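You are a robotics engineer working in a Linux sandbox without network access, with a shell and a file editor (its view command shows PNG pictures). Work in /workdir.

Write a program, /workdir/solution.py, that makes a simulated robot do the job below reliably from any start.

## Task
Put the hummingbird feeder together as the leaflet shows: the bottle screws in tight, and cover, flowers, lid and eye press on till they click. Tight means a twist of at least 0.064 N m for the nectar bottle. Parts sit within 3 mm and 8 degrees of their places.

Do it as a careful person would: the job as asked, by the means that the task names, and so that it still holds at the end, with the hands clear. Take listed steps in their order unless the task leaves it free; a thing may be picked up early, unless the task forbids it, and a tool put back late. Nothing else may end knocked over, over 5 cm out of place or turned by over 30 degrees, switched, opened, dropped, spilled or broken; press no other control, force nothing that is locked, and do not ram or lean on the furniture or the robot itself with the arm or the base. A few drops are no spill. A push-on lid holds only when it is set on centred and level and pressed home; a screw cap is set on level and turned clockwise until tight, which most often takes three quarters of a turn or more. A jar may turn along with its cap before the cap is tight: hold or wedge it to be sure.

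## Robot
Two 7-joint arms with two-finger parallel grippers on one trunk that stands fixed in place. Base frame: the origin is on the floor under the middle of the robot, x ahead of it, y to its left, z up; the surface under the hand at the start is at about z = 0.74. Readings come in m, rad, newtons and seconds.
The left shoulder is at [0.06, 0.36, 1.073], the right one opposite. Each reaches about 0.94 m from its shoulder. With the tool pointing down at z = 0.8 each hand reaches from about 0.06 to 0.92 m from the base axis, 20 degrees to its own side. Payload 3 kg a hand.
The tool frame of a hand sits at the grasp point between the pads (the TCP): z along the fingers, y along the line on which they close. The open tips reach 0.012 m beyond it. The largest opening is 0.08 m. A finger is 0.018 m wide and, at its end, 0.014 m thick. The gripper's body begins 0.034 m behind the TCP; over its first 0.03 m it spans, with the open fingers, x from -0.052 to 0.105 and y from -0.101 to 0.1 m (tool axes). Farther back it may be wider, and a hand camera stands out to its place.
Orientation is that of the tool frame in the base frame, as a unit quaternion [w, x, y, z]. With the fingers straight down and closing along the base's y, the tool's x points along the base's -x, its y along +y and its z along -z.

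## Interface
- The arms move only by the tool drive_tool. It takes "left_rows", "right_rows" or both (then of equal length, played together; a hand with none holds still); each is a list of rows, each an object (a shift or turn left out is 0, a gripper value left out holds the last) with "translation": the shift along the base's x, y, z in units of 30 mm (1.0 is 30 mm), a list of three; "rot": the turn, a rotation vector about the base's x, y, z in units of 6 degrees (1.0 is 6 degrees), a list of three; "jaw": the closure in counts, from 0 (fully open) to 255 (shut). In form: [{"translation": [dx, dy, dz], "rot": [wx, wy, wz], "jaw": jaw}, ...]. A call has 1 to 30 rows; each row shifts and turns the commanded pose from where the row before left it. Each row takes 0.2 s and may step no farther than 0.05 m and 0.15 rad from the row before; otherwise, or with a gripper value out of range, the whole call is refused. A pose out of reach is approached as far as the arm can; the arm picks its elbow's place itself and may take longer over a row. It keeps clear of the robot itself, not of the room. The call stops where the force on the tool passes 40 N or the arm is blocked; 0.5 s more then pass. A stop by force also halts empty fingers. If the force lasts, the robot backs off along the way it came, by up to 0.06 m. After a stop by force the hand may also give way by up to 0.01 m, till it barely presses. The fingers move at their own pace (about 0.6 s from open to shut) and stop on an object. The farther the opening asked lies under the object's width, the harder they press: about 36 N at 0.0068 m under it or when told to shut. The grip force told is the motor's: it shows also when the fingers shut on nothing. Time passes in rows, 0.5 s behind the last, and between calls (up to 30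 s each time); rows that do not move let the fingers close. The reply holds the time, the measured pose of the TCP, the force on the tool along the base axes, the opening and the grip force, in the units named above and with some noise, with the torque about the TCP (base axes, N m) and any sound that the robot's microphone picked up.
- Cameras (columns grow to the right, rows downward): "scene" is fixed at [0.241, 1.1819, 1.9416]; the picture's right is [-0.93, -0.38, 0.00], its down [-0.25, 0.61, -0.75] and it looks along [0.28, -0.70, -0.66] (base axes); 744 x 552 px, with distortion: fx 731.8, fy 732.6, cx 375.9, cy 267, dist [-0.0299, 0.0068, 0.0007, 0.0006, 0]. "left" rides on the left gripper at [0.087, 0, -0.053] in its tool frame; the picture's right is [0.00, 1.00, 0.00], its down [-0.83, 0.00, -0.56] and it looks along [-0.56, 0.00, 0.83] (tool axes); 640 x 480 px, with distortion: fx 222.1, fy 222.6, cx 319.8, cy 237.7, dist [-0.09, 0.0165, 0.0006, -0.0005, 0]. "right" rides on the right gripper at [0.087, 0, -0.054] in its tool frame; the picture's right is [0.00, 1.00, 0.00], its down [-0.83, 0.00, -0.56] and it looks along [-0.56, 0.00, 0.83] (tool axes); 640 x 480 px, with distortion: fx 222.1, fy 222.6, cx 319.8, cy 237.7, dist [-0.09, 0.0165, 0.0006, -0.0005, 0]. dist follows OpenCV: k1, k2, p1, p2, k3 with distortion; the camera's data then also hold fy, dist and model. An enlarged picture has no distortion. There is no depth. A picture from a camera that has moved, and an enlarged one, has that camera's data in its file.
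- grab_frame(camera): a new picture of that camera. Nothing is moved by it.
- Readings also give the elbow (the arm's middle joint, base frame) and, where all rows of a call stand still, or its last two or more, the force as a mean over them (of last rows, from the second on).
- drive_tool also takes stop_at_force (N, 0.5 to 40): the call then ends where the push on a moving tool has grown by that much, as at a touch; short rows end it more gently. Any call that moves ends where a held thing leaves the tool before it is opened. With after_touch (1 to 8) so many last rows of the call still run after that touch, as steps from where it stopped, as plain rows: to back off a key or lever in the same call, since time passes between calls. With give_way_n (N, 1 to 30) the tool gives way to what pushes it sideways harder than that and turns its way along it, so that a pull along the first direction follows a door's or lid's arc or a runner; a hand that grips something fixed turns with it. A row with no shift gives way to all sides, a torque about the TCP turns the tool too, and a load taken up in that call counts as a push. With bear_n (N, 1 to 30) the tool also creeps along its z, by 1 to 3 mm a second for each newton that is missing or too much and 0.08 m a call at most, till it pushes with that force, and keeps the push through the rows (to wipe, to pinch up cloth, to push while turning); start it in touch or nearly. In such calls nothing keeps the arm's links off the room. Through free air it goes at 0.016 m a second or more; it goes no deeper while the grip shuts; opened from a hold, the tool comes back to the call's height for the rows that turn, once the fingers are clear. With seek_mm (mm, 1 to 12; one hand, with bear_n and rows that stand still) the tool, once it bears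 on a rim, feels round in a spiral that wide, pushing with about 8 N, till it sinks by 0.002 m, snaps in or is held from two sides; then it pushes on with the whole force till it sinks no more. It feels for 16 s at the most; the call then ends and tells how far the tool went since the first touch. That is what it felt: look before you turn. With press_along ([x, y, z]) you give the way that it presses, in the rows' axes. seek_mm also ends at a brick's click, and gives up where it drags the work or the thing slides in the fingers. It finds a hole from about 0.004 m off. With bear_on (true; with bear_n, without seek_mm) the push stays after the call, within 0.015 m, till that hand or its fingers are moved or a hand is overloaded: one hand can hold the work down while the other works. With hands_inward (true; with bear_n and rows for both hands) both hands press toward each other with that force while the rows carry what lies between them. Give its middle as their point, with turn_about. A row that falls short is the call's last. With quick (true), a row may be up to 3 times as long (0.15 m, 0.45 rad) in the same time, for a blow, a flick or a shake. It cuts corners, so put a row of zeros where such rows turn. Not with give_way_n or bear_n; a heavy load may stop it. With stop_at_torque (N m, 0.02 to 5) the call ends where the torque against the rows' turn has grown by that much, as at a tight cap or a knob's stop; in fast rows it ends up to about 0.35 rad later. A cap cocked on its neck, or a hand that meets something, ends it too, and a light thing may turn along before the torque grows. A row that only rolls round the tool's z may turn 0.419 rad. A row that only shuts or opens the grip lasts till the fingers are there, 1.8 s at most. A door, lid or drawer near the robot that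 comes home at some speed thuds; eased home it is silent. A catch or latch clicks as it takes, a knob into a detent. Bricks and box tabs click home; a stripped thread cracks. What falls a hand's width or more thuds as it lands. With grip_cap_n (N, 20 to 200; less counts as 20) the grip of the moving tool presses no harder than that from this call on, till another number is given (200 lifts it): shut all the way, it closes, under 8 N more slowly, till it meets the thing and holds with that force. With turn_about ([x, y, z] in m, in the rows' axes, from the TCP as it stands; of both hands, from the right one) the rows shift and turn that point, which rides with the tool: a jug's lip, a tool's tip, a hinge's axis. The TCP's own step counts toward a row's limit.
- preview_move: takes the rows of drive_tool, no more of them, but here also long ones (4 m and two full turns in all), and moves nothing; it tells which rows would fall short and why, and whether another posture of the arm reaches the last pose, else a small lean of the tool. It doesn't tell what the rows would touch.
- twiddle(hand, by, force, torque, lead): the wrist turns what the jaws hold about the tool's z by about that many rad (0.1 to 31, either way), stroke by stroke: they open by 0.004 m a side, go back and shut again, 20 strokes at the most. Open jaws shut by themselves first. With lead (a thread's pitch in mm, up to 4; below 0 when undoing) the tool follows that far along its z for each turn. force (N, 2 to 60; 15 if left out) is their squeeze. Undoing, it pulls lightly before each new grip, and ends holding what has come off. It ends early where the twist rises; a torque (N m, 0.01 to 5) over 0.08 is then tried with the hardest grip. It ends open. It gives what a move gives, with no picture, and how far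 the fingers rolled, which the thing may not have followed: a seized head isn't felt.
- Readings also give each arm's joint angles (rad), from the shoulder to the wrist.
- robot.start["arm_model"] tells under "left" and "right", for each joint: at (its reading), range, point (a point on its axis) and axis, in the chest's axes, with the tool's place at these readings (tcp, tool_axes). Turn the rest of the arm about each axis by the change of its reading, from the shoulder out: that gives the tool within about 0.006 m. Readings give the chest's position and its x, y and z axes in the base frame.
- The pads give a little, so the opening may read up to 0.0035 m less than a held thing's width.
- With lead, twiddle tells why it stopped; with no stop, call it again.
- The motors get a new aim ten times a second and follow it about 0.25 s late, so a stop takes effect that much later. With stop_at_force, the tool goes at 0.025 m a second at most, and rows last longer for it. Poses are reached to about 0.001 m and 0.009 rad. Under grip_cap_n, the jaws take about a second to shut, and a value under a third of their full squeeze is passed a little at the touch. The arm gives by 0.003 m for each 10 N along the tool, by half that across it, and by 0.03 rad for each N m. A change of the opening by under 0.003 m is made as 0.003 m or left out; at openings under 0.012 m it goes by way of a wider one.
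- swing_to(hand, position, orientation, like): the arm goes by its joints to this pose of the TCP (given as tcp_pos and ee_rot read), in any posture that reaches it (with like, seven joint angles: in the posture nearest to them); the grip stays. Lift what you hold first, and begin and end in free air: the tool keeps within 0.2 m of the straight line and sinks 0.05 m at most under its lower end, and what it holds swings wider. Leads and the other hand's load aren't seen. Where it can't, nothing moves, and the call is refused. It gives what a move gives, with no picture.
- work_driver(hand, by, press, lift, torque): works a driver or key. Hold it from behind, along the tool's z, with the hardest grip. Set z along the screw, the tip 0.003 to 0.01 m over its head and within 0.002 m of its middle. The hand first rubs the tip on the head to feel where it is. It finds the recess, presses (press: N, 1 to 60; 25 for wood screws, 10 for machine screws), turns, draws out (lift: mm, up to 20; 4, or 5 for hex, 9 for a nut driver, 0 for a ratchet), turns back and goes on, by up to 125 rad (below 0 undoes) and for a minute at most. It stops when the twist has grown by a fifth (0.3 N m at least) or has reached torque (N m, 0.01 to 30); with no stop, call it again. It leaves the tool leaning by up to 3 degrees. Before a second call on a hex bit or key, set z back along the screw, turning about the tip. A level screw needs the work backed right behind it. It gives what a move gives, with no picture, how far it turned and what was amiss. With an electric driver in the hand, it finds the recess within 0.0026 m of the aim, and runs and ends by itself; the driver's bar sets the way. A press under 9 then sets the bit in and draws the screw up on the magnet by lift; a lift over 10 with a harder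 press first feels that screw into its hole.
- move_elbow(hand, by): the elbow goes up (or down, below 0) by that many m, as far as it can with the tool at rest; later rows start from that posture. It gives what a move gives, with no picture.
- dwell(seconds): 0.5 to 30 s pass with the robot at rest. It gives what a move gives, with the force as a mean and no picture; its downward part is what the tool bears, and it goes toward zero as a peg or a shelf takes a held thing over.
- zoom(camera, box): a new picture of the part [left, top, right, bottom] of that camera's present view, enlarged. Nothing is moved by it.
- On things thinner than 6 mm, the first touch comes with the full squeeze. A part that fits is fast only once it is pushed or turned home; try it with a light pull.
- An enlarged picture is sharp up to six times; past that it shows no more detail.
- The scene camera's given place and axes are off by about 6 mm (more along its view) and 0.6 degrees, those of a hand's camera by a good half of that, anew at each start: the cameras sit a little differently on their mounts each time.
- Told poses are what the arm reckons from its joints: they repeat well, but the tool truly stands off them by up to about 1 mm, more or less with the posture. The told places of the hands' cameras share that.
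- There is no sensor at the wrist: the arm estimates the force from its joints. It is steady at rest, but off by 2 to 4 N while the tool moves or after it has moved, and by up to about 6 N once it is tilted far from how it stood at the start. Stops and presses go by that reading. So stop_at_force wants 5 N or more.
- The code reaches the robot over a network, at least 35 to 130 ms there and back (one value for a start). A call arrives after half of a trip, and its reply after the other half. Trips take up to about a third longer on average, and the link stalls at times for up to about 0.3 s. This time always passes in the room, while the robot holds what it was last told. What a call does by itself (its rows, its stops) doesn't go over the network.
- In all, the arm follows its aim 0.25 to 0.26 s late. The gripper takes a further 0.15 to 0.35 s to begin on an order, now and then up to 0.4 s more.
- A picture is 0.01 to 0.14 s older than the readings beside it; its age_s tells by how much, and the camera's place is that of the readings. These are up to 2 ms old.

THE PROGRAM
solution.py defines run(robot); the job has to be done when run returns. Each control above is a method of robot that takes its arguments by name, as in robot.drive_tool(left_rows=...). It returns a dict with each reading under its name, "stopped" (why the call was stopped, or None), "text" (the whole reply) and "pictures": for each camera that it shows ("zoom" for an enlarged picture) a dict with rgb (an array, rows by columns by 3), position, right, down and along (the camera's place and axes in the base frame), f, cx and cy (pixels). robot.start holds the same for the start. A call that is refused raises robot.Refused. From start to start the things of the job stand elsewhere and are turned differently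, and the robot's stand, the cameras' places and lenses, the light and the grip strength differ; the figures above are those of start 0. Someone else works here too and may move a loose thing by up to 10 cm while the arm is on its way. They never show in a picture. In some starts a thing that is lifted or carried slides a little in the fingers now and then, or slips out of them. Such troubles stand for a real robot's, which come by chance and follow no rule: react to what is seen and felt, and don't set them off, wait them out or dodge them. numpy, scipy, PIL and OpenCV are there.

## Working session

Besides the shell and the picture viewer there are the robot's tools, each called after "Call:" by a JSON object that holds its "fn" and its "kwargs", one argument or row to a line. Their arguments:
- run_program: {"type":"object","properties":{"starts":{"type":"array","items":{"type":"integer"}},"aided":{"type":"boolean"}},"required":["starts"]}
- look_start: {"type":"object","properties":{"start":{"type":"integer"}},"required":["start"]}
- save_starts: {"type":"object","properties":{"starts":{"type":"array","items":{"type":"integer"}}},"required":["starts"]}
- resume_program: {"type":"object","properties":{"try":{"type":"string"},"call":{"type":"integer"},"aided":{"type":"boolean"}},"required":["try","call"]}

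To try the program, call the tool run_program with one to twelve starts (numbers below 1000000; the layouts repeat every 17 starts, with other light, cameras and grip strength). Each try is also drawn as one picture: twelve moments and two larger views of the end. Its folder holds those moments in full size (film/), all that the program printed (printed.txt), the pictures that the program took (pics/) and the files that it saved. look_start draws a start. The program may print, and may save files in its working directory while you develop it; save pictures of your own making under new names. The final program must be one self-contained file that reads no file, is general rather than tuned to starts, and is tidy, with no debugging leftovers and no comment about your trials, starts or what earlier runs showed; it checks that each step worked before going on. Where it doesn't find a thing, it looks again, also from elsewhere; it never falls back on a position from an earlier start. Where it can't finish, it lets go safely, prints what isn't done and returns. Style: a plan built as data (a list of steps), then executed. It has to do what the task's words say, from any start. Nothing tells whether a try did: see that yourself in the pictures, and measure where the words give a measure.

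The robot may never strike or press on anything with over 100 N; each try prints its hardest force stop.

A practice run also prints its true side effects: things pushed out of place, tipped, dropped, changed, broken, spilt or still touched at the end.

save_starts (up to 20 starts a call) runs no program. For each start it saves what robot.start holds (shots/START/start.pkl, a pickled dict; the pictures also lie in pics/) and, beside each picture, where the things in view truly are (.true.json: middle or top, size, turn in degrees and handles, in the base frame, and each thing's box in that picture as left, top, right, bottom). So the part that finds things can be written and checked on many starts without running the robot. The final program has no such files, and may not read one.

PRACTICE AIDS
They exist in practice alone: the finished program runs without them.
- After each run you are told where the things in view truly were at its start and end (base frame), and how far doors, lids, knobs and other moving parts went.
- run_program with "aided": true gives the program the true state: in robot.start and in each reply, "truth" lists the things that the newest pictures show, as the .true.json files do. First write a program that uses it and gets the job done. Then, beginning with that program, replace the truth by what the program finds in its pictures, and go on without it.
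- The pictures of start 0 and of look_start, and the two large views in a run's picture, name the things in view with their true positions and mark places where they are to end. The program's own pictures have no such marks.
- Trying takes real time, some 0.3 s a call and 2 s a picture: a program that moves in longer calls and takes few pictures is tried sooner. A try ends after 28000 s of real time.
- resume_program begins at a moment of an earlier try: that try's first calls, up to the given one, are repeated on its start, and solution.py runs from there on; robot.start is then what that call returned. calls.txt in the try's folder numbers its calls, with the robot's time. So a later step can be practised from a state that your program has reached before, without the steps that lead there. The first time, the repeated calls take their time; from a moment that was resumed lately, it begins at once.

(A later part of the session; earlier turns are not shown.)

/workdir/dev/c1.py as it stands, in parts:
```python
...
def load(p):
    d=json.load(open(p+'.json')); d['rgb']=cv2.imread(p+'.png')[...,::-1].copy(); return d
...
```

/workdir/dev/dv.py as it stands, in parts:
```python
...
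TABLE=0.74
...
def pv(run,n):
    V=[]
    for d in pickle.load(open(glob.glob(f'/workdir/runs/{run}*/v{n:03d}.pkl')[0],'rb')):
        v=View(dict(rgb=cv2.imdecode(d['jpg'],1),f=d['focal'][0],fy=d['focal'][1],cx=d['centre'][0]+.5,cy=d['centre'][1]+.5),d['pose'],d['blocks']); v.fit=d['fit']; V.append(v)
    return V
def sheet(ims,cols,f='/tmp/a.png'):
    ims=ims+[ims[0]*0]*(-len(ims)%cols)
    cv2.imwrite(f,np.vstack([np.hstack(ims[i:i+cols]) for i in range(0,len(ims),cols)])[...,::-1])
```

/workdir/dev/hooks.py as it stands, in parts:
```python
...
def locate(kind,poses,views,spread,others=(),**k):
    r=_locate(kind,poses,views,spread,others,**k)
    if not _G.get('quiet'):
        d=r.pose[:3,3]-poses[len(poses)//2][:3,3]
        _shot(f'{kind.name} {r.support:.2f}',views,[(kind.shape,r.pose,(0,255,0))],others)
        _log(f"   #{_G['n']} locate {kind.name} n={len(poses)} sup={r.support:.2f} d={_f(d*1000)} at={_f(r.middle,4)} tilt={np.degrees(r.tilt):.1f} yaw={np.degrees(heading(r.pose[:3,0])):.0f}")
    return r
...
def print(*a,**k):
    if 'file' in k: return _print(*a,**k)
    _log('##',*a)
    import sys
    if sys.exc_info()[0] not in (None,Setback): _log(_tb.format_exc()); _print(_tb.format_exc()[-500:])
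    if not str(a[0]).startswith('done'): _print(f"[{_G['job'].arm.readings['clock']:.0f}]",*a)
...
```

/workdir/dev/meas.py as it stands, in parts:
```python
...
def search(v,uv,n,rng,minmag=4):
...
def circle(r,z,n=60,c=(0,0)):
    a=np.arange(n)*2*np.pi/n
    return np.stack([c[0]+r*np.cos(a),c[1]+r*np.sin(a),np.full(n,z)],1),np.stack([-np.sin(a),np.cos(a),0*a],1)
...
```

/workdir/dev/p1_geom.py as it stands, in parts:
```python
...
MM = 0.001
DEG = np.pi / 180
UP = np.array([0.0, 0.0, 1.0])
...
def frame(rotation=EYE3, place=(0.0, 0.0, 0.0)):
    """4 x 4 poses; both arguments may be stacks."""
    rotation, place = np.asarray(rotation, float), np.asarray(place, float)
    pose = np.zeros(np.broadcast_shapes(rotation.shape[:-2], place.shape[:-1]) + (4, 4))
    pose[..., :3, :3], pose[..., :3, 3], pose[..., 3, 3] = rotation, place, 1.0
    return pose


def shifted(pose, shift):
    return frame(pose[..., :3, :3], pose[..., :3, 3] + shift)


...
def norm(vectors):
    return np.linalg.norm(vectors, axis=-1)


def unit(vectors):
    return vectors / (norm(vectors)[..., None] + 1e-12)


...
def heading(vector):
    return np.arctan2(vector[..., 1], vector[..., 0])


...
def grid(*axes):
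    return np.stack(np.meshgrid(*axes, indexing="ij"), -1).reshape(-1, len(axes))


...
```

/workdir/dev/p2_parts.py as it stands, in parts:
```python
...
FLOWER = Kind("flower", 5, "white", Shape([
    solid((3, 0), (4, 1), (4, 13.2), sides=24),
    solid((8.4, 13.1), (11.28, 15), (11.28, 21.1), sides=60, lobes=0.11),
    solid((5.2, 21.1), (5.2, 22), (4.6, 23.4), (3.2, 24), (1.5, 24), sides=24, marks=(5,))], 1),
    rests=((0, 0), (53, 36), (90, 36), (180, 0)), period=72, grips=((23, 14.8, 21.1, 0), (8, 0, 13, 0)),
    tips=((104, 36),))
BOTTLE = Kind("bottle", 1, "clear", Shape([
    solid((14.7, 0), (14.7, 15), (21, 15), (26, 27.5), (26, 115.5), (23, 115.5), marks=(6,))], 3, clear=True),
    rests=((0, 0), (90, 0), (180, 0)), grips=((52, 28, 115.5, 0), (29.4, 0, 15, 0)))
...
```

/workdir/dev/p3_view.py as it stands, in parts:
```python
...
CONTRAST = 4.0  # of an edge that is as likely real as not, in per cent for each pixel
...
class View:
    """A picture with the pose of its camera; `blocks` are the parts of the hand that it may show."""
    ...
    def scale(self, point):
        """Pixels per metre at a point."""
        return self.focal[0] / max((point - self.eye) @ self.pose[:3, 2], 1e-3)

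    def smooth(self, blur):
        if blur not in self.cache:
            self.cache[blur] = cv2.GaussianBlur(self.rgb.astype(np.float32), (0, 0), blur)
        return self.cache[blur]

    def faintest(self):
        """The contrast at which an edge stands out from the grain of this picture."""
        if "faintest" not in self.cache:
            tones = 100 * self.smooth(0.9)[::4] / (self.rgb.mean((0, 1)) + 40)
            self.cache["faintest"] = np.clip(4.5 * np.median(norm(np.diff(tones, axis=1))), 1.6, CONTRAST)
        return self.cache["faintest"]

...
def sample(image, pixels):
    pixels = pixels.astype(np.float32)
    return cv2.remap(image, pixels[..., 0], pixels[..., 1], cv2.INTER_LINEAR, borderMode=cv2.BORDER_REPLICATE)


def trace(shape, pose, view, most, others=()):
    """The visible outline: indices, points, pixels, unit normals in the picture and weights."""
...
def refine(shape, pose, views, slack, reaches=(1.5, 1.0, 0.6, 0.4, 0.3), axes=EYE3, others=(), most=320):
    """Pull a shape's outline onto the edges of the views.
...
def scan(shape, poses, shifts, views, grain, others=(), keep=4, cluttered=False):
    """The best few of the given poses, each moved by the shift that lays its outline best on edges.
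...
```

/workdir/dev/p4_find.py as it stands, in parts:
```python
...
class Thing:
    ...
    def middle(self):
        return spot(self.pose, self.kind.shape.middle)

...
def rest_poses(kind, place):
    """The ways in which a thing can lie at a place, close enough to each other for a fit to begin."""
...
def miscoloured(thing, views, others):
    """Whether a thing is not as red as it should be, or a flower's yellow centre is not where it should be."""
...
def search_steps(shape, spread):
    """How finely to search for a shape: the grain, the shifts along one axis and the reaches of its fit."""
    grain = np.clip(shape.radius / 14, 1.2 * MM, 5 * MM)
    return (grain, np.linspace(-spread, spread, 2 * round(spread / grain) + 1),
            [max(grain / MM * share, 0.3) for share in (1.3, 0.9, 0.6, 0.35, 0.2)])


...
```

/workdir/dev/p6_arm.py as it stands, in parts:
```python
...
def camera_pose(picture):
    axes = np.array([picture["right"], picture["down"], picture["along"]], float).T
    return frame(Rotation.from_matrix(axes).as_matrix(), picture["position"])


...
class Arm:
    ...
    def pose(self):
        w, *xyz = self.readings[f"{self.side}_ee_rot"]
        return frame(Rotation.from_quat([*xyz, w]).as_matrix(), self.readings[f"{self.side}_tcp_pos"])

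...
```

View /tmp/a.png

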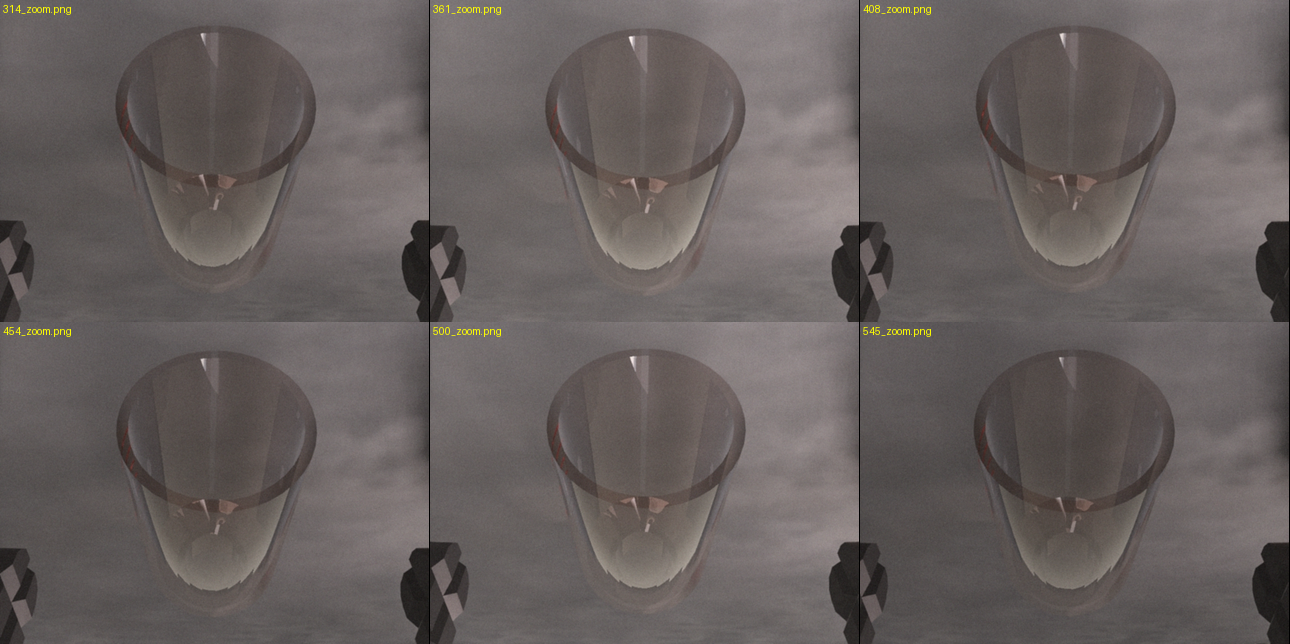

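```bash
cd /workdir/dev; cat >> dv.py <<'E'
import json
def rp(run,n):
    d=glob.glob(f'/workdir/runs/{run}*/pics')[0]; j=json.load(open(f'{d}/{n:03d}_zoom.json')); j['rgb']=cv2.imread(f'{d}/{n:03d}_zoom.png')[...,::-1].copy()
    A=np.array([j['right'],j['down'],j['along']],float).T
    return View(j,frame(Rotation.from_matrix(A).as_matrix(),j['position']))
def over(v,things,label=''):
    im=np.ascontiguousarray(v.rgb).copy()
    for th in things:
        for u in trace(th.kind.shape,th.pose,v,300)[2]: cv2.circle(im,(int(u[0]*16),int(u[1]*16)),12,(0,255,0),-1,cv2.LINE_AA,4)
    cv2.putText(im,label,(5,22),0,.7,(255,255,0),2); return cv2.resize(im,(640,480))
E
cat > /tmp/h.py <<'E'
exec(open('/workdir/dev/dv.py').read())
ims=[]
for n in (314,361,408,454,500,545):
    v=rp('050_start117',n)
    f=locate(BOTTLE,list(rest_poses(BOTTLE,np.array([.825,-.257,TABLE]))),[v],10*MM,lean=1,sag=3)
    print(n,round(f.support,2),f.middle.round(4),round(np.degrees(f.tilt)),round(np.degrees(heading(f.pose[:3,2]))),'faintest',v.faintest(),v.scale(f.middle)*MM, v.rgb.shape, v.rgb.mean())
    ims.append(over(v,[f],f'{f.support:.2f}'))
sheet(ims[:2],2)
E
python /tmp/h.py; cd /workdir/runs; python - <<'E'
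import glob,re,collections,numpy as np
S=collections.defaultdict(list)
for f in glob.glob('0[34]*/log.txt'):
    L=open(f).read().splitlines()
    for i,l in enumerate(L):
        m=re.search(r'locate (.*?) n=1 sup=([-\d.]+)',l)
        if m and i+1<len(L):
            m2=re.search(r'locate (.*?) n=(\d+) sup=([-\d.]+)',L[i+1])
            if m2 and m2.group(1)==m.group(1) and int(m2.group(2))>1: S['sight '+m.group(1)].append(max(float(m.group(2)),float(m2.group(3))))
            elif 'done' in L[i+1]: S['check '+m.group(1)].append(float(m.group(2)))
        m=re.search(r'locate (.*?) n=(\d+) sup=([-\d.]+)',l)
        if m and m.group(2)!='1' and i+1<len(L) and 'done' in L[i+1]: S['check '+m.group(1)].append(float(m.group(3)))
        elif m and m.group(1) in('cover','basin') and m.group(2)=='13': S['feeder '+m.group(1)].append(float(m.group(3)))
        elif m and m.group(1) in('bottle','lid') and m.group(2)=='1' and i and ('held' in L[i-1] or 'push' in L[i-1]): S['feeder '+m.group(1)].append(float(m.group(3)))
for k,s in sorted(S.items()): print(k,len(s),np.sort(s)[:8],np.median(s))
E
```

```text
314 0.4 [ 0.8225 -0.2524  0.7643] 89 162 faintest 3.866278849653766 4.147415069987835 (480, 640, 3) 93.18558485243055
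361 0.43 [ 0.8223 -0.2524  0.7643] 89 162 faintest 3.4860820584711365 4.132397680326932 (480, 640, 3) 109.96171115451389
408 0.41 [ 0.8223 -0.2525  0.7642] 89 162 faintest 3.7177680759482277 4.1192023525216515 (480, 640, 3) 98.21740125868055
454 0.4 [ 0.8225 -0.2524  0.7637] 89 162 faintest 3.880039155687253 4.118399483615951 (480, 640, 3) 91.9664333767361
500 0.4 [ 0.8219 -0.2531  0.7647] 89 162 faintest 3.5905629039291935 4.104881794880961 (480, 640, 3) 105.02653428819444
545 0.4 [ 0.8223 -0.2523  0.7645] 89 162 faintest 4.0 4.137836943207697 (480, 640, 3) 86.31922092013889
check basin 37 [0.66 0.69 0.69 0.69 0.69 0.69 0.7  0.7 ] 0.74
check bottle 34 [0.7  0.71 0.71 0.72 0.74 0.74 0.74 0.75] 0.77
check cover 47 [0.64 0.64 0.66 0.67 0.68 0.68 0.69 0.69] 0.72
check float valve 47 [0.94 0.94 0.95 0.96 0.96 0.96 0.96 0.96] 0.96
check flower 231 [0.78 0.79 0.79 0.8  0.8  0.81 0.81 0.82] 0.86
check hanging eye 30 [0.63 0.67 0.68 0.7  0.71 0.72 0.72 0.73] 0.755
check lid 31 [0.89 0.89 0.89 0.9  0.9  0.9  0.9  0.9 ] 0.92
feeder basin 242 [0.6  0.63 0.63 0.63 0.63 0.63 0.64 0.64] 0.71
feeder bottle 63 [0.69 0.69 0.7  0.7  0.72 0.72 0.72 0.72] 0.76
feeder cover 1450 [0.06 0.16 0.2  0.25 0.25 0.26 0.26 0.31] 0.73
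feeder lid 84 [0.71 0.71 0.72 0.72 0.72 0.73 0.73 0.73] 0.87
sight basin 92 [0.14 0.15 0.18 0.6  0.63 0.64 0.64 0.64] 0.72
sight bottle 98 [0.24 0.24 0.24 0.27 0.27 0.4  0.49 0.51] 0.66
sight cover 57 [0.06 0.73 0.75 0.76 0.76 0.76 0.77 0.77] 0.79
sight feeder 37 [0.69 0.71 0.71 0.72 0.72 0.73 0.73 0.74] 0.76
sight float valve 53 [0.12 0.93 0.93 0.95 0.95 0.95 0.96 0.96] 0.97
sight flower 442 [0.02 0.02 0.06 0.09 0.21 0.29 0.32 0.33] 0.83
sight hanging eye 115 [0.4  0.46 0.66 0.68 0.69 0.71 0.71 0.71] 0.82
sight lid 36 [0.08 0.69 0.71 0.72 0.88 0.88 0.88 0.88] 0.9
```

View /tmp/a.png

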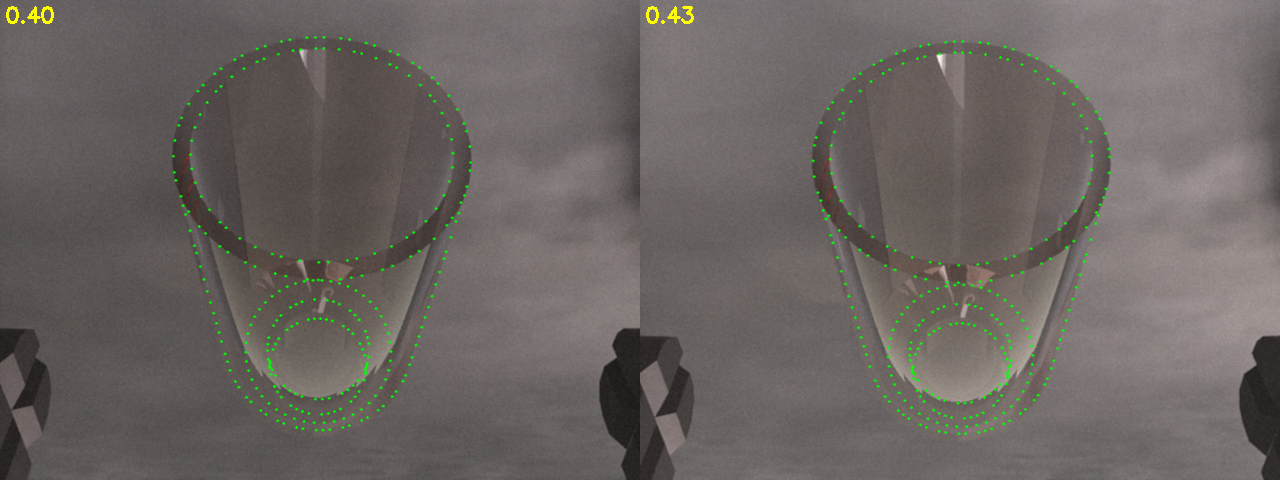

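```bash
cd /workdir/dev; cat > /tmp/h.py <<'E'
exec(open('/workdir/dev/dv.py').read())
def grain(f):
    im=cv2.imread(f)[...,::-1].astype(np.float32)
    t=100*cv2.GaussianBlur(im,(0,0),.9)/(im.mean((0,1))+40)
    hf=im-cv2.GaussianBlur(im,(0,0),1.0)
    g=np.median(norm(hf[20:200]))
    return g*100/(im[20:200].mean()+40), im[20:200].mean()
R=[]
fs={}
for f in glob.glob('/workdir/shots/*/pics/000_left.png')+glob.glob('/workdir/runs/0[345]*/pics/000_left.png'):
    s=int(f.split('/')[-3].split('start')[-1]); fs[s]=f
for s,f in fs.items():
    R.append((s,*grain(f),*grain(f.replace('left','right'))))
R=np.array(R); print(len(R))
for c,name in ((1,'left'),(3,'right')):
    print(name,np.percentile(R[:,c],[5,50,75,90,100]).round(2)); o=np.argsort(-R[:,c])[:12]
    print([(int(R[i,0]),int(R[i,0])%17,round(float(R[i,c]),2),int(R[i,c+1])) for i in o])
print(R[np.isin(R[:,0],[114,115,116,117,118,119])].round(2))
E
python /tmp/h.py; cat f7.py | head -60; sed -n 1,318p p5_plan.py | grep -n "def \|class "
```

```text
166
left [0.64 1.11 1.42 1.73 2.52]
[(79, 11, 2.52, 67), (285, 13, 2.13, 88), (288, 16, 2.04, 79), (261, 6, 2.0, 98), (245, 7, 1.88, 100), (60, 9, 1.87, 95), (239, 1, 1.87, 114), (284, 12, 1.86, 96), (235, 14, 1.83, 90), (16, 16, 1.83, 82), (69, 1, 1.81, 79), (228, 7, 1.78, 84)]
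right [0.65 1.08 1.58 1.88 2.38]
[(63, 12, 2.38, 72), (244, 6, 2.38, 67), (291, 2, 2.31, 50), (16, 16, 2.18, 82), (264, 9, 2.17, 81), (293, 4, 2.12, 73), (227, 6, 2.07, 92), (242, 4, 2.06, 78), (281, 9, 2.02, 72), (117, 15, 2.0, 80), (295, 6, 1.96, 96), (284, 12, 1.93, 83)]
[[115.     1.76 106.38   0.62  97.04]
 [118.     1.68  97.83   0.93  97.84]
 [114.     1.08 102.93   0.68  95.23]
 [116.     1.62  92.4    1.32 106.02]
 [117.     1.44 115.82   2.    80.25]
 [119.     1.74 109.5    1.87 101.98]]
exec(open('/workdir/dev/dv.py').read())
for s in [int(a) for a in sys.argv[1:]] or sorted(SRUNS):
    V=sviews(s); T=alltruth(s); t0=time.time()
    W=[v for v in V if v.tag=='wide']; O=Overview(W)
    known=[find_leaflet(W)]
    for kinds in ([BASIN],[COVER],[LONG_BOARD],[SQUARE_BOARD],[LID],[EYE],[BOTTLE],[FLOWER,VALVE]):
        known+=gather(kinds,O,V,known,LIKELY)
    out=[]
    for th in known[1:]:
        if any(tk(t) is th.kind for t in T):
            d,t=nearest(T,th)
            if d>0.003 or abs(np.degrees(th.tilt)-t['tilt'])>4 or th.support<0.58: out.append(f"{th.kind.name} {d*1000:.0f} {np.degrees(th.tilt):.0f}/{t['tilt']} {th.support:.2f}")
    print(s,len(known),f'{time.time()-t0:.0f}s',out,flush=True)
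    pickle.dump(([(k.kind.name,k.pose,k.support) for k in known],O.low,O.high),open(f'/workdir/dev/known{s%17}.pkl','wb'))
12:def surface(blocks, spacing):
21:def finger_points(gap):
29:class Posture:
32:    def __init__(self, sign, shoulder, poses):
54:    def comfort(self):
64:def ease(poses, gap, relief):
80:class Grasps:
83:    def __init__(self, kind, width, low, high, off_axis):
102:    def passes(self, points):
111:def grasps_of(kind):
116:class Transfer:
130:def rate(poses, allowed, relief, side):
141:def rate_grasps(grasps, pose, relief, allowed):
152:class Planner:
155:    def __init__(self, thing, relief):
160:    def can_take(self):
163:    def transfers(self, goal, period):
182:def shoulder_spans(places):
187:def free_places(others, overview, radius):
197:def best_places(places, scores, count):
205:def gaps(places, radius, thing):
210:def riders(thing, others):
212:    def overlap(upper, lower):
220:def stands_flat(thing):
224:def building_sites(basin, others, overview, count=5):
240:def detours(planner, others, overview, leads_on=lambda planner: True):
264:def pinches(thing, others, overview):
291:def drags(thing, relief, overview):
```

```bash
cd /workdir/dev; sed -n 88,215p p5_plan.py
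```

```text
        pad = np.stack([across, 0 * across, along], 1)
        tool = frame(rotation, (height[:, None] * UP + [0, off_axis, 0] - (rotation @ pad[..., None])[..., 0]) * MM)
        line = apply(inverse(tool), np.linspace((0, off_axis, low), (0, off_axis, high), 2 * int(high - low)) * MM) / MM
        inset = np.minimum(8.7 - np.abs(line[..., 0]), np.minimum(line[..., 2] + 5.7, 12 - line[..., 2]))
        length, depth = (inset > 0).sum(1) / 2, inset.max(1)
        quality = 0.8 * np.minimum(length / 14, 1) + 0.8 * np.minimum(depth / 6, 1)
        good = np.flatnonzero((length >= 4.5) & (depth >= 2.9))
        styles = np.round(np.c_[pitch[good] / DEG, tool[good, :3, 3] / (kind.shape.radius / 16 + 0.5 * MM)])
        good = good[np.unique(styles, axis=0, return_index=True)[1]]
        poses = frame(about(UP, SPINS)) @ tool[good, None]
        skin = thinned(kind.shape.skin, kind.shape.radius / 12)
        free = np.array([self.passes(apply(inverse(spins), skin)) for spins in poses])
        self.poses, self.free, self.quality = poses[free.any(1)], free[free.any(1)], quality[good][free.any(1)]

    def passes(self, points):
        """Whether the hand can come along its fingers and shut without meeting these points (tool frame)."""
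        x, y, z = np.abs(points[..., 0]), np.abs(points[..., 1]) - self.width / 2, points[..., 2]
        finger = (x < 11.5 * MM) & (y > 1.5 * MM) & (y < 34 * MM) & (z < 13.5 * MM)
        body = (x < 24 * MM) & (z < -31 * MM) | (x < 0.055) & (z < -38 * MM) | (points[..., 0] > 0) & (z < -43 * MM)
        return ~(finger | body).any(-1)


@functools.cache
def grasps_of(kind):
    return [grasps for grasps in (Grasps(kind, *grip) for grip in kind.grips) if len(grasps.poses)]


@dataclass
class Transfer:
    """One arm's way to take a thing and set it down: tool poses at both ends, and the thing's pose at the last.

    The fingers may shut on it to `give` under its `width`.
    """
    score: float
    side: str
    width: float
    take: np.ndarray
    put: np.ndarray
    goal: np.ndarray
    give: float = 4 * MM


def rate(poses, allowed, relief, side):
    """How well one arm can stand at each pose, as far as its reach and its wrist's room go."""
    sign = 1 if side == "left" else -1
    score = np.full(allowed.shape, -np.inf)
    posture = Posture(sign, SHOULDER * [1, sign, 1], poses[allowed])
    wrist = posture.wrist[:, None] + ball(0.062, 40)
    free = (posture.wrist[:, 2] > TABLE + 0.07) & (relief.room(wrist, 9 * MM) >= 9 * MM)
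    score[allowed] = np.where(free, posture.comfort(), -np.inf)
    return score


def rate_grasps(grasps, pose, relief, allowed):
    """For each arm, the score of each grasp of a thing at this pose."""
    poses = pose @ grasps.poses
    allowed = allowed & (poses[..., 2, 2] < -np.cos(92 * DEG)) & (np.abs(poses[..., 2, 1]) < 0.5)
    scores = {side: rate(poses, allowed, relief, side) for side in SIDES}
    allowed = np.isfinite(np.maximum(*scores.values()))
    room = np.full(allowed.shape, -np.inf)
    room[allowed] = ease(poses[allowed], grasps.width + PLAY, relief) - 2 * np.abs(poses[allowed][:, 2, 1])
    return {side: score + room for side, score in scores.items()}


class Planner:
    """Finds the ways to bring one thing from where it is to a goal, among the other things."""

    def __init__(self, thing, relief):
        self.thing, self.relief = thing, relief
        self.takes = [(grasps, rate_grasps(grasps, thing.pose, relief, grasps.free))
                      for grasps in grasps_of(thing.kind)]

    def can_take(self):
        return any(np.isfinite(scores).any() for _, takes in self.takes for scores in takes.values())

    def transfers(self, goal, period):
        """Best first; the thing may end turned about its axis by any multiple of `period` degrees (0: any turn)."""
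        found = []
        fits = (np.subtract.outer(np.arange(len(SPINS)), np.arange(len(SPINS))) * 9) % (period or 9) == 0
        for grasps, takes in self.takes:
            useful = np.isfinite(np.maximum(*takes.values())) @ fits
            for side, puts in rate_grasps(grasps, goal, self.relief, useful).items():
                total = np.where(fits, takes[side][:, :, None] + puts[:, None, :], -np.inf)
                total += grasps.quality[:, None, None]
                best = total.reshape(len(total), -1).argmax(1)
                for style, (first, last) in enumerate(zip(*np.unravel_index(best, fits.shape))):
                    if np.isfinite(total[style, first, last]):
                        put = goal @ grasps.poses[style, last]
                        found.append(Transfer(total[style, first, last], side, grasps.width,
                                              self.thing.pose @ grasps.poses[style, first], put,
                                              put @ inverse(grasps.poses[style, first])))
        return sorted(found, key=lambda transfer: -transfer.score)


def shoulder_spans(places):
    """How far places are from each of the two shoulders, as seen from above."""
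    return norm(places[..., None, :2] - SHOULDER[:2] * [[1, 1], [1, -1]])


def free_places(others, overview, radius):
    """Places on the table with room for a thing of this radius: where, the room to spare, each arm's distance."""
    relief = Relief(others)
    room = cv2.distanceTransform((relief.heights == 0).astype(np.uint8), cv2.DIST_L2, 5) * relief.CELL
    places = grid(np.arange(0.5, 0.86, 0.005), np.arange(-0.55, 0.55, 0.005), [TABLE])
    spare = room[relief.cells(places)] - radius
    good = (spare > 0.006) & (overview.inset(places) > min(radius + 0.03, 0.075))
    return places[good], spare[good], shoulder_spans(places[good])


def best_places(places, scores, count):
    chosen = []
    for place in places[np.argsort(-scores)]:
        if len(chosen) < count and all(norm(place - other) > 0.05 for other in chosen):
            chosen.append(place)
    return chosen


def gaps(places, radius, thing):
    """How far a thing stays from circles round these places, as seen from above."""
    return KDTree(thing.points[:, :2]).query(places[..., :2])[0] - radius


def riders(thing, others):
    """The loose things that lie on this one."""
    def overlap(upper, lower):
        skin = apply(lower.pose, lower.kind.shape.skin)
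        return (Relief([upper]).height(skin) > skin[:, 2] + 2 * MM).sum()
```

```bash
cd /workdir/dev; cat > /tmp/h3.py <<'E'
exec(open('/workdir/dev/dv.py').read())
import re
from multiprocessing import Pool
old=find_edges
def make(offs,div):
    def fe(view,pixels,normals,reach,faint):
        steps = np.arange(-np.ceil(reach) - 2, np.ceil(reach) + 2.1, 0.5)
        lines=pixels[:, None] + steps[:, None] * normals[:, None]
        along=(normals[:,::-1]*[1,-1])[:,None]
        colours = np.mean([sample(view.smooth(0.9), lines+o*along) for o in (offs if faint else (0,))],0)
        tones = 100 * colours / (colours.mean(1, keepdims=True) + 40)
        slope, steps = norm(tones[:, 2:] - tones[:, :-2]), steps[2:-2]
        before, here, after = slope[:, :-2], slope[:, 1:-1], slope[:, 2:]
        if faint:
            if 'raw' not in view.cache:
                t = 100 * view.smooth(0.9)[::4] / (view.rgb.mean((0, 1)) + 40); view.cache['raw']=4.5*np.median(norm(np.diff(t, axis=1)))
            contrast=np.clip(view.cache['raw']/div,1.6,CONTRAST)
        else: contrast=CONTRAST
        sure = np.where((here >= before) & (here > after), here ** 2 / (here ** 2 + contrast ** 2), 0)
        best = (sure * np.exp(-0.5 * (steps / reach) ** 2)).argmax(1)
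        before, here, after, sure = (a[np.arange(len(best)), best] for a in (before, here, after, sure))
        return steps[best] + 0.25 * (before - after) / np.minimum(before - 2 * here + after, -1e-6), sure
    return fe
VAR={'old':old,'3':make((-3,0,3),1.7),'5':make((-6,-3,0,3,6),2.2)}
jobs=[('r','050_start117',n) for n in (314,361,408,454,500,545)]
for d in sorted(glob.glob('/workdir/runs/0[34]*_start*')):
    if not os.path.exists(d+'/log.txt'): continue
    L=open(d+'/log.txt').read().splitlines()
    for i,l in enumerate(L[:-1]):
        m=re.search(r'#(\d+) locate bottle n=1 sup=([\d.]+)',l)
        if m and 'locate bottle n=68' in L[i+1] and os.path.exists(f'{d}/v{int(m.group(1)):03d}.pkl'): jobs.append(('v',os.path.basename(d),int(m.group(1))))
def one(j):
    global find_edges
    if j[0]=='r':
        v=rp(j[1],j[2]); p=locate(BOTTLE,list(rest_poses(BOTTLE,np.array([.825,-.257,TABLE]))),[v],10*MM,lean=1,sag=3).pose
    else:
        v=pv(j[1],j[2])[0]; p=v.fit
    out=[]
    for name,f in VAR.items():
        find_edges=f
        t=locate(BOTTLE,[p],[v],6*MM,lean=1)
        side=unit(np.cross(p[:3,2]+[1e-3,0,0],UP))
        w=max(locate(BOTTLE,[shifted(p,d)],[v],6*MM,lean=1).support for d in (side*.018,-side*.018,p[:3,2]*[1,1,0]*.025+side*.001))
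        out+= [t.support,w]
    find_edges=old
    return j,v.faintest(),out
cv2.setNumThreads(1)
with Pool(2) as P: R=P.map(one,jobs)
R.sort(key=lambda r:r[2][0])
for j,f,o in R[:24]: print(j[1:],round(float(f),1),np.round(o,2))
A=np.array([o for j,f,o in R if o[0]>.36]); print(len(A)); print(np.percentile(A,[0,5,25,50,95,100],axis=0).round(2))
E
time python /tmp/h3.py
```

```text
('035_start87', 65) 3.0 [0.21 0.2  0.23 0.23 0.21 0.23]
('031_start73', 69) 2.4 [0.23 0.26 0.25 0.27 0.23 0.26]
('031_start76', 75) 2.4 [0.27 0.29 0.28 0.32 0.29 0.33]
('031_start76', 79) 2.0 [0.27 0.33 0.24 0.3  0.21 0.3 ]
('031_start76', 77) 2.2 [0.32 0.32 0.34 0.35 0.32 0.34]
('031_start68', 71) 3.3 [0.34 0.31 0.38 0.35 0.39 0.37]
('050_start117', 545) 4.0 [0.39 0.23 0.48 0.27 0.5  0.26]
('050_start117', 314) 3.9 [0.39 0.21 0.47 0.27 0.49 0.29]
('050_start117', 454) 3.9 [0.4  0.22 0.49 0.26 0.47 0.28]
('050_start117', 500) 3.6 [0.41 0.22 0.49 0.29 0.52 0.31]
('050_start117', 408) 3.7 [0.42 0.22 0.5  0.26 0.55 0.29]
('050_start117', 361) 3.5 [0.43 0.23 0.5  0.26 0.54 0.29]
('035_start88', 55) 3.8 [0.48 0.37 0.58 0.41 0.6  0.45]
('032_start77', 69) 3.7 [0.52 0.4  0.6  0.43 0.63 0.45]
('035_start73', 63) 3.9 [0.53 0.41 0.62 0.45 0.66 0.49]
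('034_start84', 75) 3.2 [0.53 0.3  0.61 0.34 0.63 0.38]
('030_start54', 70) 4.0 [0.54 0.35 0.61 0.38 0.65 0.41]
('047_start296', 42) 4.0 [0.55 0.33 0.6  0.37 0.64 0.4 ]
('035_start88', 57) 3.7 [0.56 0.38 0.65 0.43 0.68 0.41]
('035_start88', 61) 3.8 [0.57 0.33 0.67 0.39 0.71 0.42]
('030_start63', 77) 3.6 [0.57 0.38 0.69 0.42 0.72 0.43]
('035_start68', 59) 3.6 [0.58 0.4  0.67 0.49 0.69 0.48]
('046_start265', 55) 4.0 [0.58 0.43 0.65 0.41 0.69 0.43]
('046_start216', 65) 3.5 [0.58 0.39 0.67 0.42 0.7  0.47]
98
[[0.39 0.21 0.47 0.26 0.47 0.26]
 [0.43 0.23 0.5  0.28 0.55 0.31]
 [0.61 0.37 0.67 0.39 0.68 0.41]
 [0.65 0.41 0.7  0.44 0.71 0.45]
 [0.76 0.52 0.78 0.56 0.79 0.57]
 [0.8  0.6  0.83 0.62 0.82 0.61]]
real	1m6.189s
user	2m9.321s
sys	0m0.837s
```

```bash
cd /workdir/runs; python - <<'E'
import glob,re,collections,numpy as np
S=collections.defaultdict(list)
for f in glob.glob('0[234]*/log.txt'):
    for l in open(f):
        if ' found [' in l and f[:3]>='027':
            for n,t,s in re.findall(r"\('([a-z ]+)', '\(.*?\)', (\d+), ([\d.]+)\)",l):
                S[n].append((float(s),int(t),f.split('/')[0]))
for k,s in S.items(): print(k,len(s),np.median([x[0] for x in s]),sorted(s)[:7])
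E
cd /workdir/dev; sed -n 236,262p p5_plan.py; sed -n 306,326p p7_job.py; for s in 114 115 116 118; do echo $s; grep -c . ../runs/050_start$s/calls.txt; done
```

```text
leafle 116 0.8 [(0.57, 0, '028_start59'), (0.57, 0, '029_start53'), (0.58, 0, '029_start53'), (0.58, 0, '034_start82'), (0.61, 0, '029_start53'), (0.61, 0, '029_start62'), (0.61, 0, '048_start209')]
basin 260 0.78 [(0.64, 0, '031_start69'), (0.66, 0, '028_start59'), (0.66, 0, '028_start59'), (0.66, 0, '028_start59'), (0.68, 10, '035_start87'), (0.69, 0, '048_start209'), (0.69, 0, '048_start209')]
cover 105 0.78 [(0.37, 0, '029_start53'), (0.38, 3, '029_start60'), (0.38, 3, '029_start60'), (0.38, 4, '029_start60'), (0.39, 1, '029_start57'), (0.47, 0, '029_start63'), (0.47, 3, '029_start63')]
long b 117 0.65 [(0.46, 1, '033_start81'), (0.54, 0, '029_start60'), (0.55, 0, '029_start57'), (0.55, 0, '029_start60'), (0.58, 0, '029_start60'), (0.58, 0, '029_start63'), (0.58, 0, '029_start63')]
square 116 0.78 [(0.58, 0, '028_start58'), (0.62, 0, '029_start63'), (0.63, 0, '046_start216'), (0.65, 0, '031_start75'), (0.66, 0, '029_start63'), (0.66, 0, '029_start63'), (0.67, 0, '029_start63')]
lid 119 0.86 [(0.65, 1, '038_start0'), (0.67, 0, '035_start90'), (0.75, 0, '035_start88'), (0.75, 0, '037_start68'), (0.77, 0, '028_start59'), (0.77, 0, '032_start71'), (0.77, 0, '038_start68')]
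hangin 124 0.7 [(0.42, 101, '034_start84'), (0.43, 114, '034_start84'), (0.53, 86, '036_start85'), (0.55, 100, '028_start39'), (0.55, 100, '029_start62'), (0.55, 101, '029_start62'), (0.56, 101, '038_start17')]
bottle 149 0.66 [(0.38, 2, '030_start63'), (0.38, 2, '030_start63'), (0.39, 2, '030_start63'), (0.42, 1, '030_start60'), (0.43, 1, '030_start60'), (0.44, 90, '030_start53'), (0.45, 7, '031_start76')]
float  117 0.92 [(0.59, 0, '029_start62'), (0.59, 0, '029_start62'), (0.59, 0, '029_start62'), (0.59, 0, '029_start62'), (0.59, 0, '029_start62'), (0.59, 180, '029_start62'), (0.68, 0, '029_start60')]
flower 930 0.85 [(0.39, 88, '029_start63'), (0.42, 92, '029_start63'), (0.44, 95, '029_start63'), (0.45, 95, '029_start63'), (0.49, 87, '030_start53'), (0.51, 54, '029_start63'), (0.53, 92, '034_start84')]
    in_range = spans.min(1) < WORKING_RANGE
    return best_places(places[in_range], scores[in_range], count)


def detours(planner, others, overview, leads_on=lambda planner: True):
    """Transfers to a free place that `leads_on`, or else to one where the thing lies more upright or less cramped."""
    thing, kind = planner.thing, planner.thing.kind
    places, spare, spans = free_places(others, overview, kind.shape.radius)
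    scores = np.minimum(spare / 0.08, 1) - 10 * np.maximum(spans.max(1) - 0.7, 0) - 0.5 * norm(places - thing.middle)
    cramped, second_best = planner.relief.room(thing.points, 18 * MM) < 18 * MM, []
    for tilt, spin in sorted(kind.rests + kind.tips, key=lambda rest: (rest[0] > 0) == (kind is FLOWER)):
        if tilt * DEG > thing.tilt + 40 * DEG or not planner.can_take():
            continue
        for place in best_places(places, scores, 3):
            found = []
            for yaw in np.arange(0, 360 if tilt % 180 else 1, 45):
                rotation = about(UP, yaw * DEG) @ about((0, 1, 0), tilt * DEG) @ about(UP, spin * DEG)
                found += planner.transfers(resting(kind.shape, rotation, place), 0)[:1]
            for transfer in sorted(found, key=lambda transfer: -transfer.score)[:3]:
                if (tilt, spin) in kind.rests and leads_on(Planner(Thing(kind, transfer.goal), planner.relief)):
                    yield transfer
                elif tilt * DEG < thing.tilt - 20 * DEG:
                    second_best.append(transfer)
                elif cramped and (tilt, spin) in kind.rests:
                    second_best.append(replace(transfer, score=transfer.score - 5))
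    yield from sorted(second_best, key=lambda transfer: -transfer.score)

    def passable(self, part, plans, lift):
        """The first of the plans that its arm can follow."""
        for plan in plans:
            if self.use(plan.side).can_pass(backed(plan.take, 0.025), plan.take, shifted(plan.take, UP * lift),
                                            shifted(plan.put, UP * lift), plan.put):
                return plan
        self.misses += 2
        raise Setback(f"no arm reaches the {part.kind.name}")

    def relocate(self, part, plans, finish=None):
        """Move a part by one of the plans: to a place on the table, or else as `finish` does it."""
        plan = self.passable(part, plans, 0.06)
        hold = self.take(part, plan)
        if hold is None:
            return
        taken, gap = self.arm.pose, self.arm.gap
        try:
            if finish:
                return finish(part, hold, plan)
            self.set_down(part, hold, plan.goal @ inverse(hold))
        except Setback:
114
662
115
509
116
488
118
539
```

View /workdir/runs/050_start118/film.png

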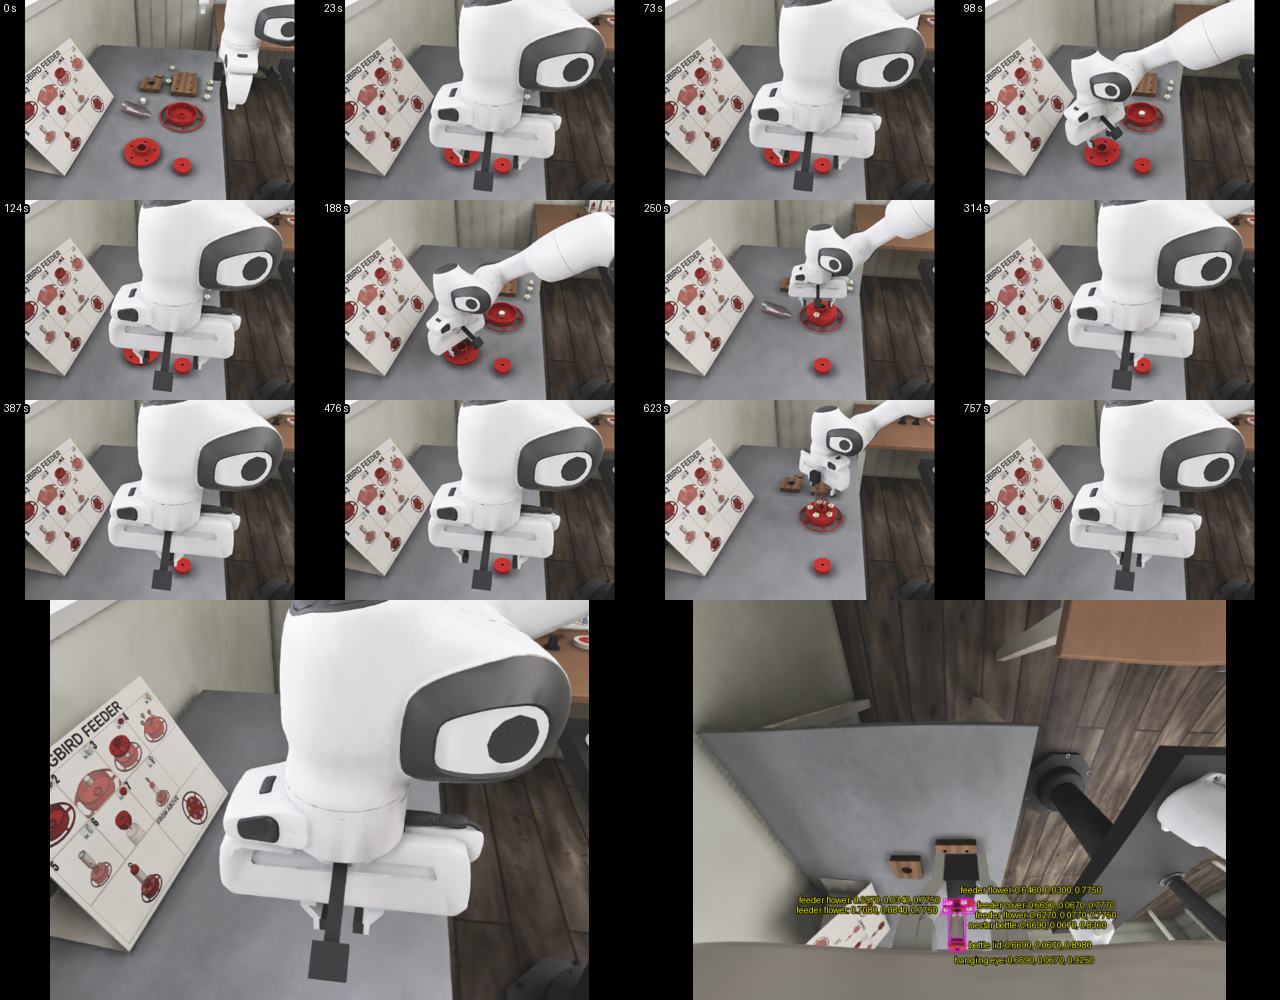

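```bash
cd /workdir; awk '{t=substr($0,2,6)+0} t>431 && t<525' runs/048_start209/log.txt | cut -c1-200 | head -20; grep -h "locate flower" runs/0[34]*/log.txt | awk '{for(i=1;i<=NF;i++){if($i~/^sup=/)s=substr($i,5); if($i~/^tilt=/)t=substr($i,6)}; if(t+0>70&&t+0<120) print s,t}' | sort -n | awk '{printf "%s/%s ",$1,$2}'; ls runs/050_start118/pics/*.png | sed 's/.*pics\///; s/_zoom.png//' | tr '\n' ' '
```

```text
[ 431.8]   found [('basin', '(0.671 0.147)', 0, 0.69), ('flower', '(0.702 0.177)', 0, 0.85), ('flower', '(0.653 0.186)', 0, 0.71), ('flower', '(0.629 0.141)', 0, 0.71), ('flower', '(0.663 0.105)', 0, 
[ 431.8]   truth []
[ 465.3] take flower at (0.658 -0.004 0.751) tilt 90 right score 3.6 tilts (-18 72) w=0.023 goal (0.709 0.127 0.768) 0
[ 470.2]    #52 locate flower n=1 sup=0.75 d=(-1.2 -0.9 -1.3) at=(0.6564 -0.0044 0.7509) tilt=90.1 yaw=-46
[ 470.2]    #53 locate flower n=58 sup=0.49 d=(18.6 -6.1 -9.9) at=(0.6551 -0.0096 0.7487) tilt=50.1 yaw=-130
[ 475.6]    feel short=1.1 (-0.2 0.7 -0.9) F (-1.5 0.6 -1.2)
[ 478.3]    hold (-19.7 -0.0 13.7) gap 0.0226
[ 488.8]    #54 held sup=0.89 d=(-0.5 0.2 -0.4) rot=(0.3 -1.2 -0.4)
[ 488.8]    #55 locate cover n=13 sup=0.80 d=(-0.8 0.1 0.4) at=(0.6704 0.1472 0.7769) tilt=0.1 yaw=44
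[ 492.4]    feel short=0.7 (0.2 0.5 0.3) F (-0.3 1.7 0.7)
[ 496.1]    feel short=0.8 (-0.6 0.4 0.1) F (-2.0 2.5 0.8)
[ 512.6]    #56 locate cover n=13 sup=0.82 d=(-0.1 0.6 -0.0) at=(0.6703 0.1478 0.7765) tilt=0.0 yaw=44
[ 520.0]    feel short=1.0 (-0.0 -0.1 0.9) F (1.1 -0.7 0.4)
[ 521.5]    ! drive_tool left  heard snap p (0.7096 0.1275 0.7985) F (2.5 -1.7 7.5) gap 0.0
[ 522.3]    push 5N/1@99.6 8N/3@98.5 0N/1@99.5 clicked True
[ 523.1]    #57 locate cover n=13 sup=0.83 d=(-0.2 0.4 -0.5) at=(0.6701 0.1482 0.7761) tilt=0.1 yaw=44
[ 523.1]    #58 locate flower n=9 sup=0.85 d=(-0.0 0.2 -0.1) at=(0.7080 0.1282 0.7744) tilt=0.1 yaw=-28
[ 523.1] ## done: press flower 5 into the cover
0.02/90.0 0.09/88.0 0.09/90.0 0.11/89.7 0.12/90.0 0.13/91.7 0.19/88.2 0.21/90.2 0.21/91.5 0.28/86.2 0.39/101.0 0.40/101.5 0.41/102.0 0.41/91.8 0.42/99.6 0.44/89.8 0.45/89.9 0.46/89.9 0.46/99.8 0.47/89.9 0.49/101.1 0.49/88.9 0.54/100.3 0.55/108.8 0.56/99.3 0.59/90.7 0.59/92.0 0.59/96.2 0.59/96.8 0.60/88.0 0.60/95.6 0.60/98.6 0.61/97.8 0.61/98.1 0.62/95.9 0.63/92.3 0.63/95.4 0.63/96.1 0.64/88.6 0.64/90.4 0.64/97.4 0.64/97.8 0.65/89.7 0.65/97.9 0.66/85.4 0.66/91.1 0.66/92.1 0.67/88.7 0.67/98.1 0.68/89.8 0.68/91.7 0.69/84.9 0.69/91.3 0.69/91.7 0.69/91.9 0.69/92.0 0.70/90.4 0.70/91.0 0.70/91.1 0.70/91.4 0.70/91.5 0.70/91.9 0.71/90.6 0.71/91.2 0.71/91.4 0.71/91.7 0.71/91.7 0.71/92.0 0.72/89.9 0.72/90.4 0.72/91.7 0.73/89.0 0.73/90.0 0.73/90.5 0.73/91.2 0.73/91.4 0.73/91.5 0.73/91.7 0.73/92.1 0.74/89.6 0.74/89.7 0.74/90.4 0.74/90.6 0.75/89.9 0.75/90.1 0.75/90.2 0.76/89.9 0.76/89.9 0.76/89.9 0.76/90.0 0.76/90.4 0.77/89.7 0.77/89.7 0.77/89.8 0.77/89.8 0.77/90.0 0.77/90.5 0.77/91.5 0.77/91.6 0.78/89.2 0.78/89.6 0.78/89.8 0.78/89.8 0.78/89.9 0.78/91.0 0.79/89.2 0.79/89.3 0.79/89.4 0.79/89.6 0.79/89.7 0.79/89.7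 0.79/89.7 0.79/89.8 0.79/89.9 0.79/90.0 0.79/90.0 0.79/90.0 0.79/90.4 0.79/90.7 0.79/90.9 0.80/89.8 0.80/89.9 0.80/90.1 0.81/90.0 0.81/90.1 0.82/90.0 0.82/90.0 0.82/90.1 000_left.png 000_right.png 000_scene.png 001_left.png 002_right.png 007 008 009 010 013 014 016 019 020 021 027 028 029 030 033 034 035 039 040 041 045 056 057 069 070 075 093 094 095 099 100 101 104 105 106 111 112 113 117 118 119 122 123 124 129 130 134 144 145 157 170 171 176 184 185 198 206 207 212 219 220 233 245 246 251 260 261 273 284 285 289 304 305 317 327 328 332 345 346 359 369 370 376 395 398 406 407 420 428 430 433 435 437 446 448 450 452 455 463 465 467 469 471 479 483 484 488 498 499 512 524 525 530 544 547 558 559 571 583 584 
```

```bash
cd /workdir/dev; cat > /tmp/h.py <<'E'
exec(open('/workdir/dev/dv.py').read())
v=pv('048_start209',51)[0]
floor=np.array([.668,-.002,TABLE])
P=list(rest_poses(FLOWER,floor)); shape=FLOWER.shape
grain,steps,reaches=search_steps(shape,.029)
S=scan(shape,P,grid(steps,steps,[0]),[v],grain,keep=30)
ims=[]
for i,p in enumerate(S):
    m=refine(shape,p,[v],(5,5,1,.5,.5,10),reaches); t=Thing(FLOWER,m.pose)
    print(i,round(m.support,2),round(np.degrees(t.tilt)),round(np.degrees(heading(m.pose[:3,2]))),t.middle.round(4),miscoloured(t,[v],()))
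    if i<2: ims.append(over(v,[t],f'{m.support:.2f}'))
t=locate(FLOWER,list(rest_poses(FLOWER,np.array([.6564,-.0044,TABLE]))),[v],.004); print(t.support,t.middle,t.tilt/DEG,heading(t.pose[:3,2])/DEG); ims.append(over(v,[t],f'{t.support:.2f}'))
for n in (129,130,157,170,171,176): ims.append(cv2.resize(rp('050_start118',n).rgb,(640,480)))
sheet([cv2.resize(i,(426,320)) for i in ims],3)
E
python /tmp/h.py
```

```text
0 0.38 53 88 [ 0.6544 -0.0107  0.7493] True
1 0.24 90 40 [ 0.6544 -0.0057  0.751 ] True
2 0.25 53 75 [ 0.6666 -0.0012  0.7504] True
3 0.25 53 163 [ 0.6681 -0.0021  0.7489] False
4 0.22 53 27 [0.661  0.0021 0.7495] True
5 0.29 53 -116 [ 0.6558 -0.006   0.7498] False
6 0.27 53 62 [ 0.6654 -0.0009  0.7502] True
7 0.24 53 109 [ 0.6708 -0.0009  0.7497] True
8 0.26 90 62 [ 0.6577 -0.0083  0.7503] True
9 0.25 53 59 [ 0.6644 -0.0012  0.7498] True
10 0.22 53 -57 [ 0.6573 -0.0109  0.7483] False
11 0.23 90 28 [ 0.6502 -0.0075  0.7503] True
12 0.31 53 -115 [ 0.6562 -0.0056  0.7502] False
13 0.32 90 -135 [ 0.6573 -0.0038  0.7508] False
14 0.23 180 177 [0.6659 0.0046 0.7519] False
15 0.26 90 -76 [ 0.6493 -0.0015  0.7502] False
16 0.22 53 14 [0.6613 0.0042 0.7502] True
17 0.21 53 -3 [0.6599 0.0072 0.75  ] True
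18 0.24 180 95 [0.6655 0.0042 0.7515] False
19 0.28 90 -126 [ 0.659  -0.0043  0.7513] False
20 0.24 53 -152 [ 0.6542 -0.0048  0.7491] False
21 0.23 90 69 [ 0.658  -0.0085  0.75  ] True
22 0.27 90 1 [ 0.6506 -0.0095  0.7512] True
23 0.27 90 162 [ 0.6614 -0.0048  0.7515] False
24 0.19 90 13 [ 0.6486 -0.0035  0.751 ] True
25 0.17 180 7 [ 0.6495 -0.0037  0.7525] False
26 0.21 53 -16 [0.6597 0.0085 0.7493] True
27 0.16 90 124 [ 0.6381 -0.0176  0.7507] False
28 0.23 90 -108 [ 6.611e-01 -1.000e-04  7.522e-01] False
29 0.22 90 87 [ 0.6625 -0.0098  0.7513] True
0.2768318292554477 [ 0.65574961 -0.00639182  0.74994924] 52.96554471583927 -117.51195296003985
```

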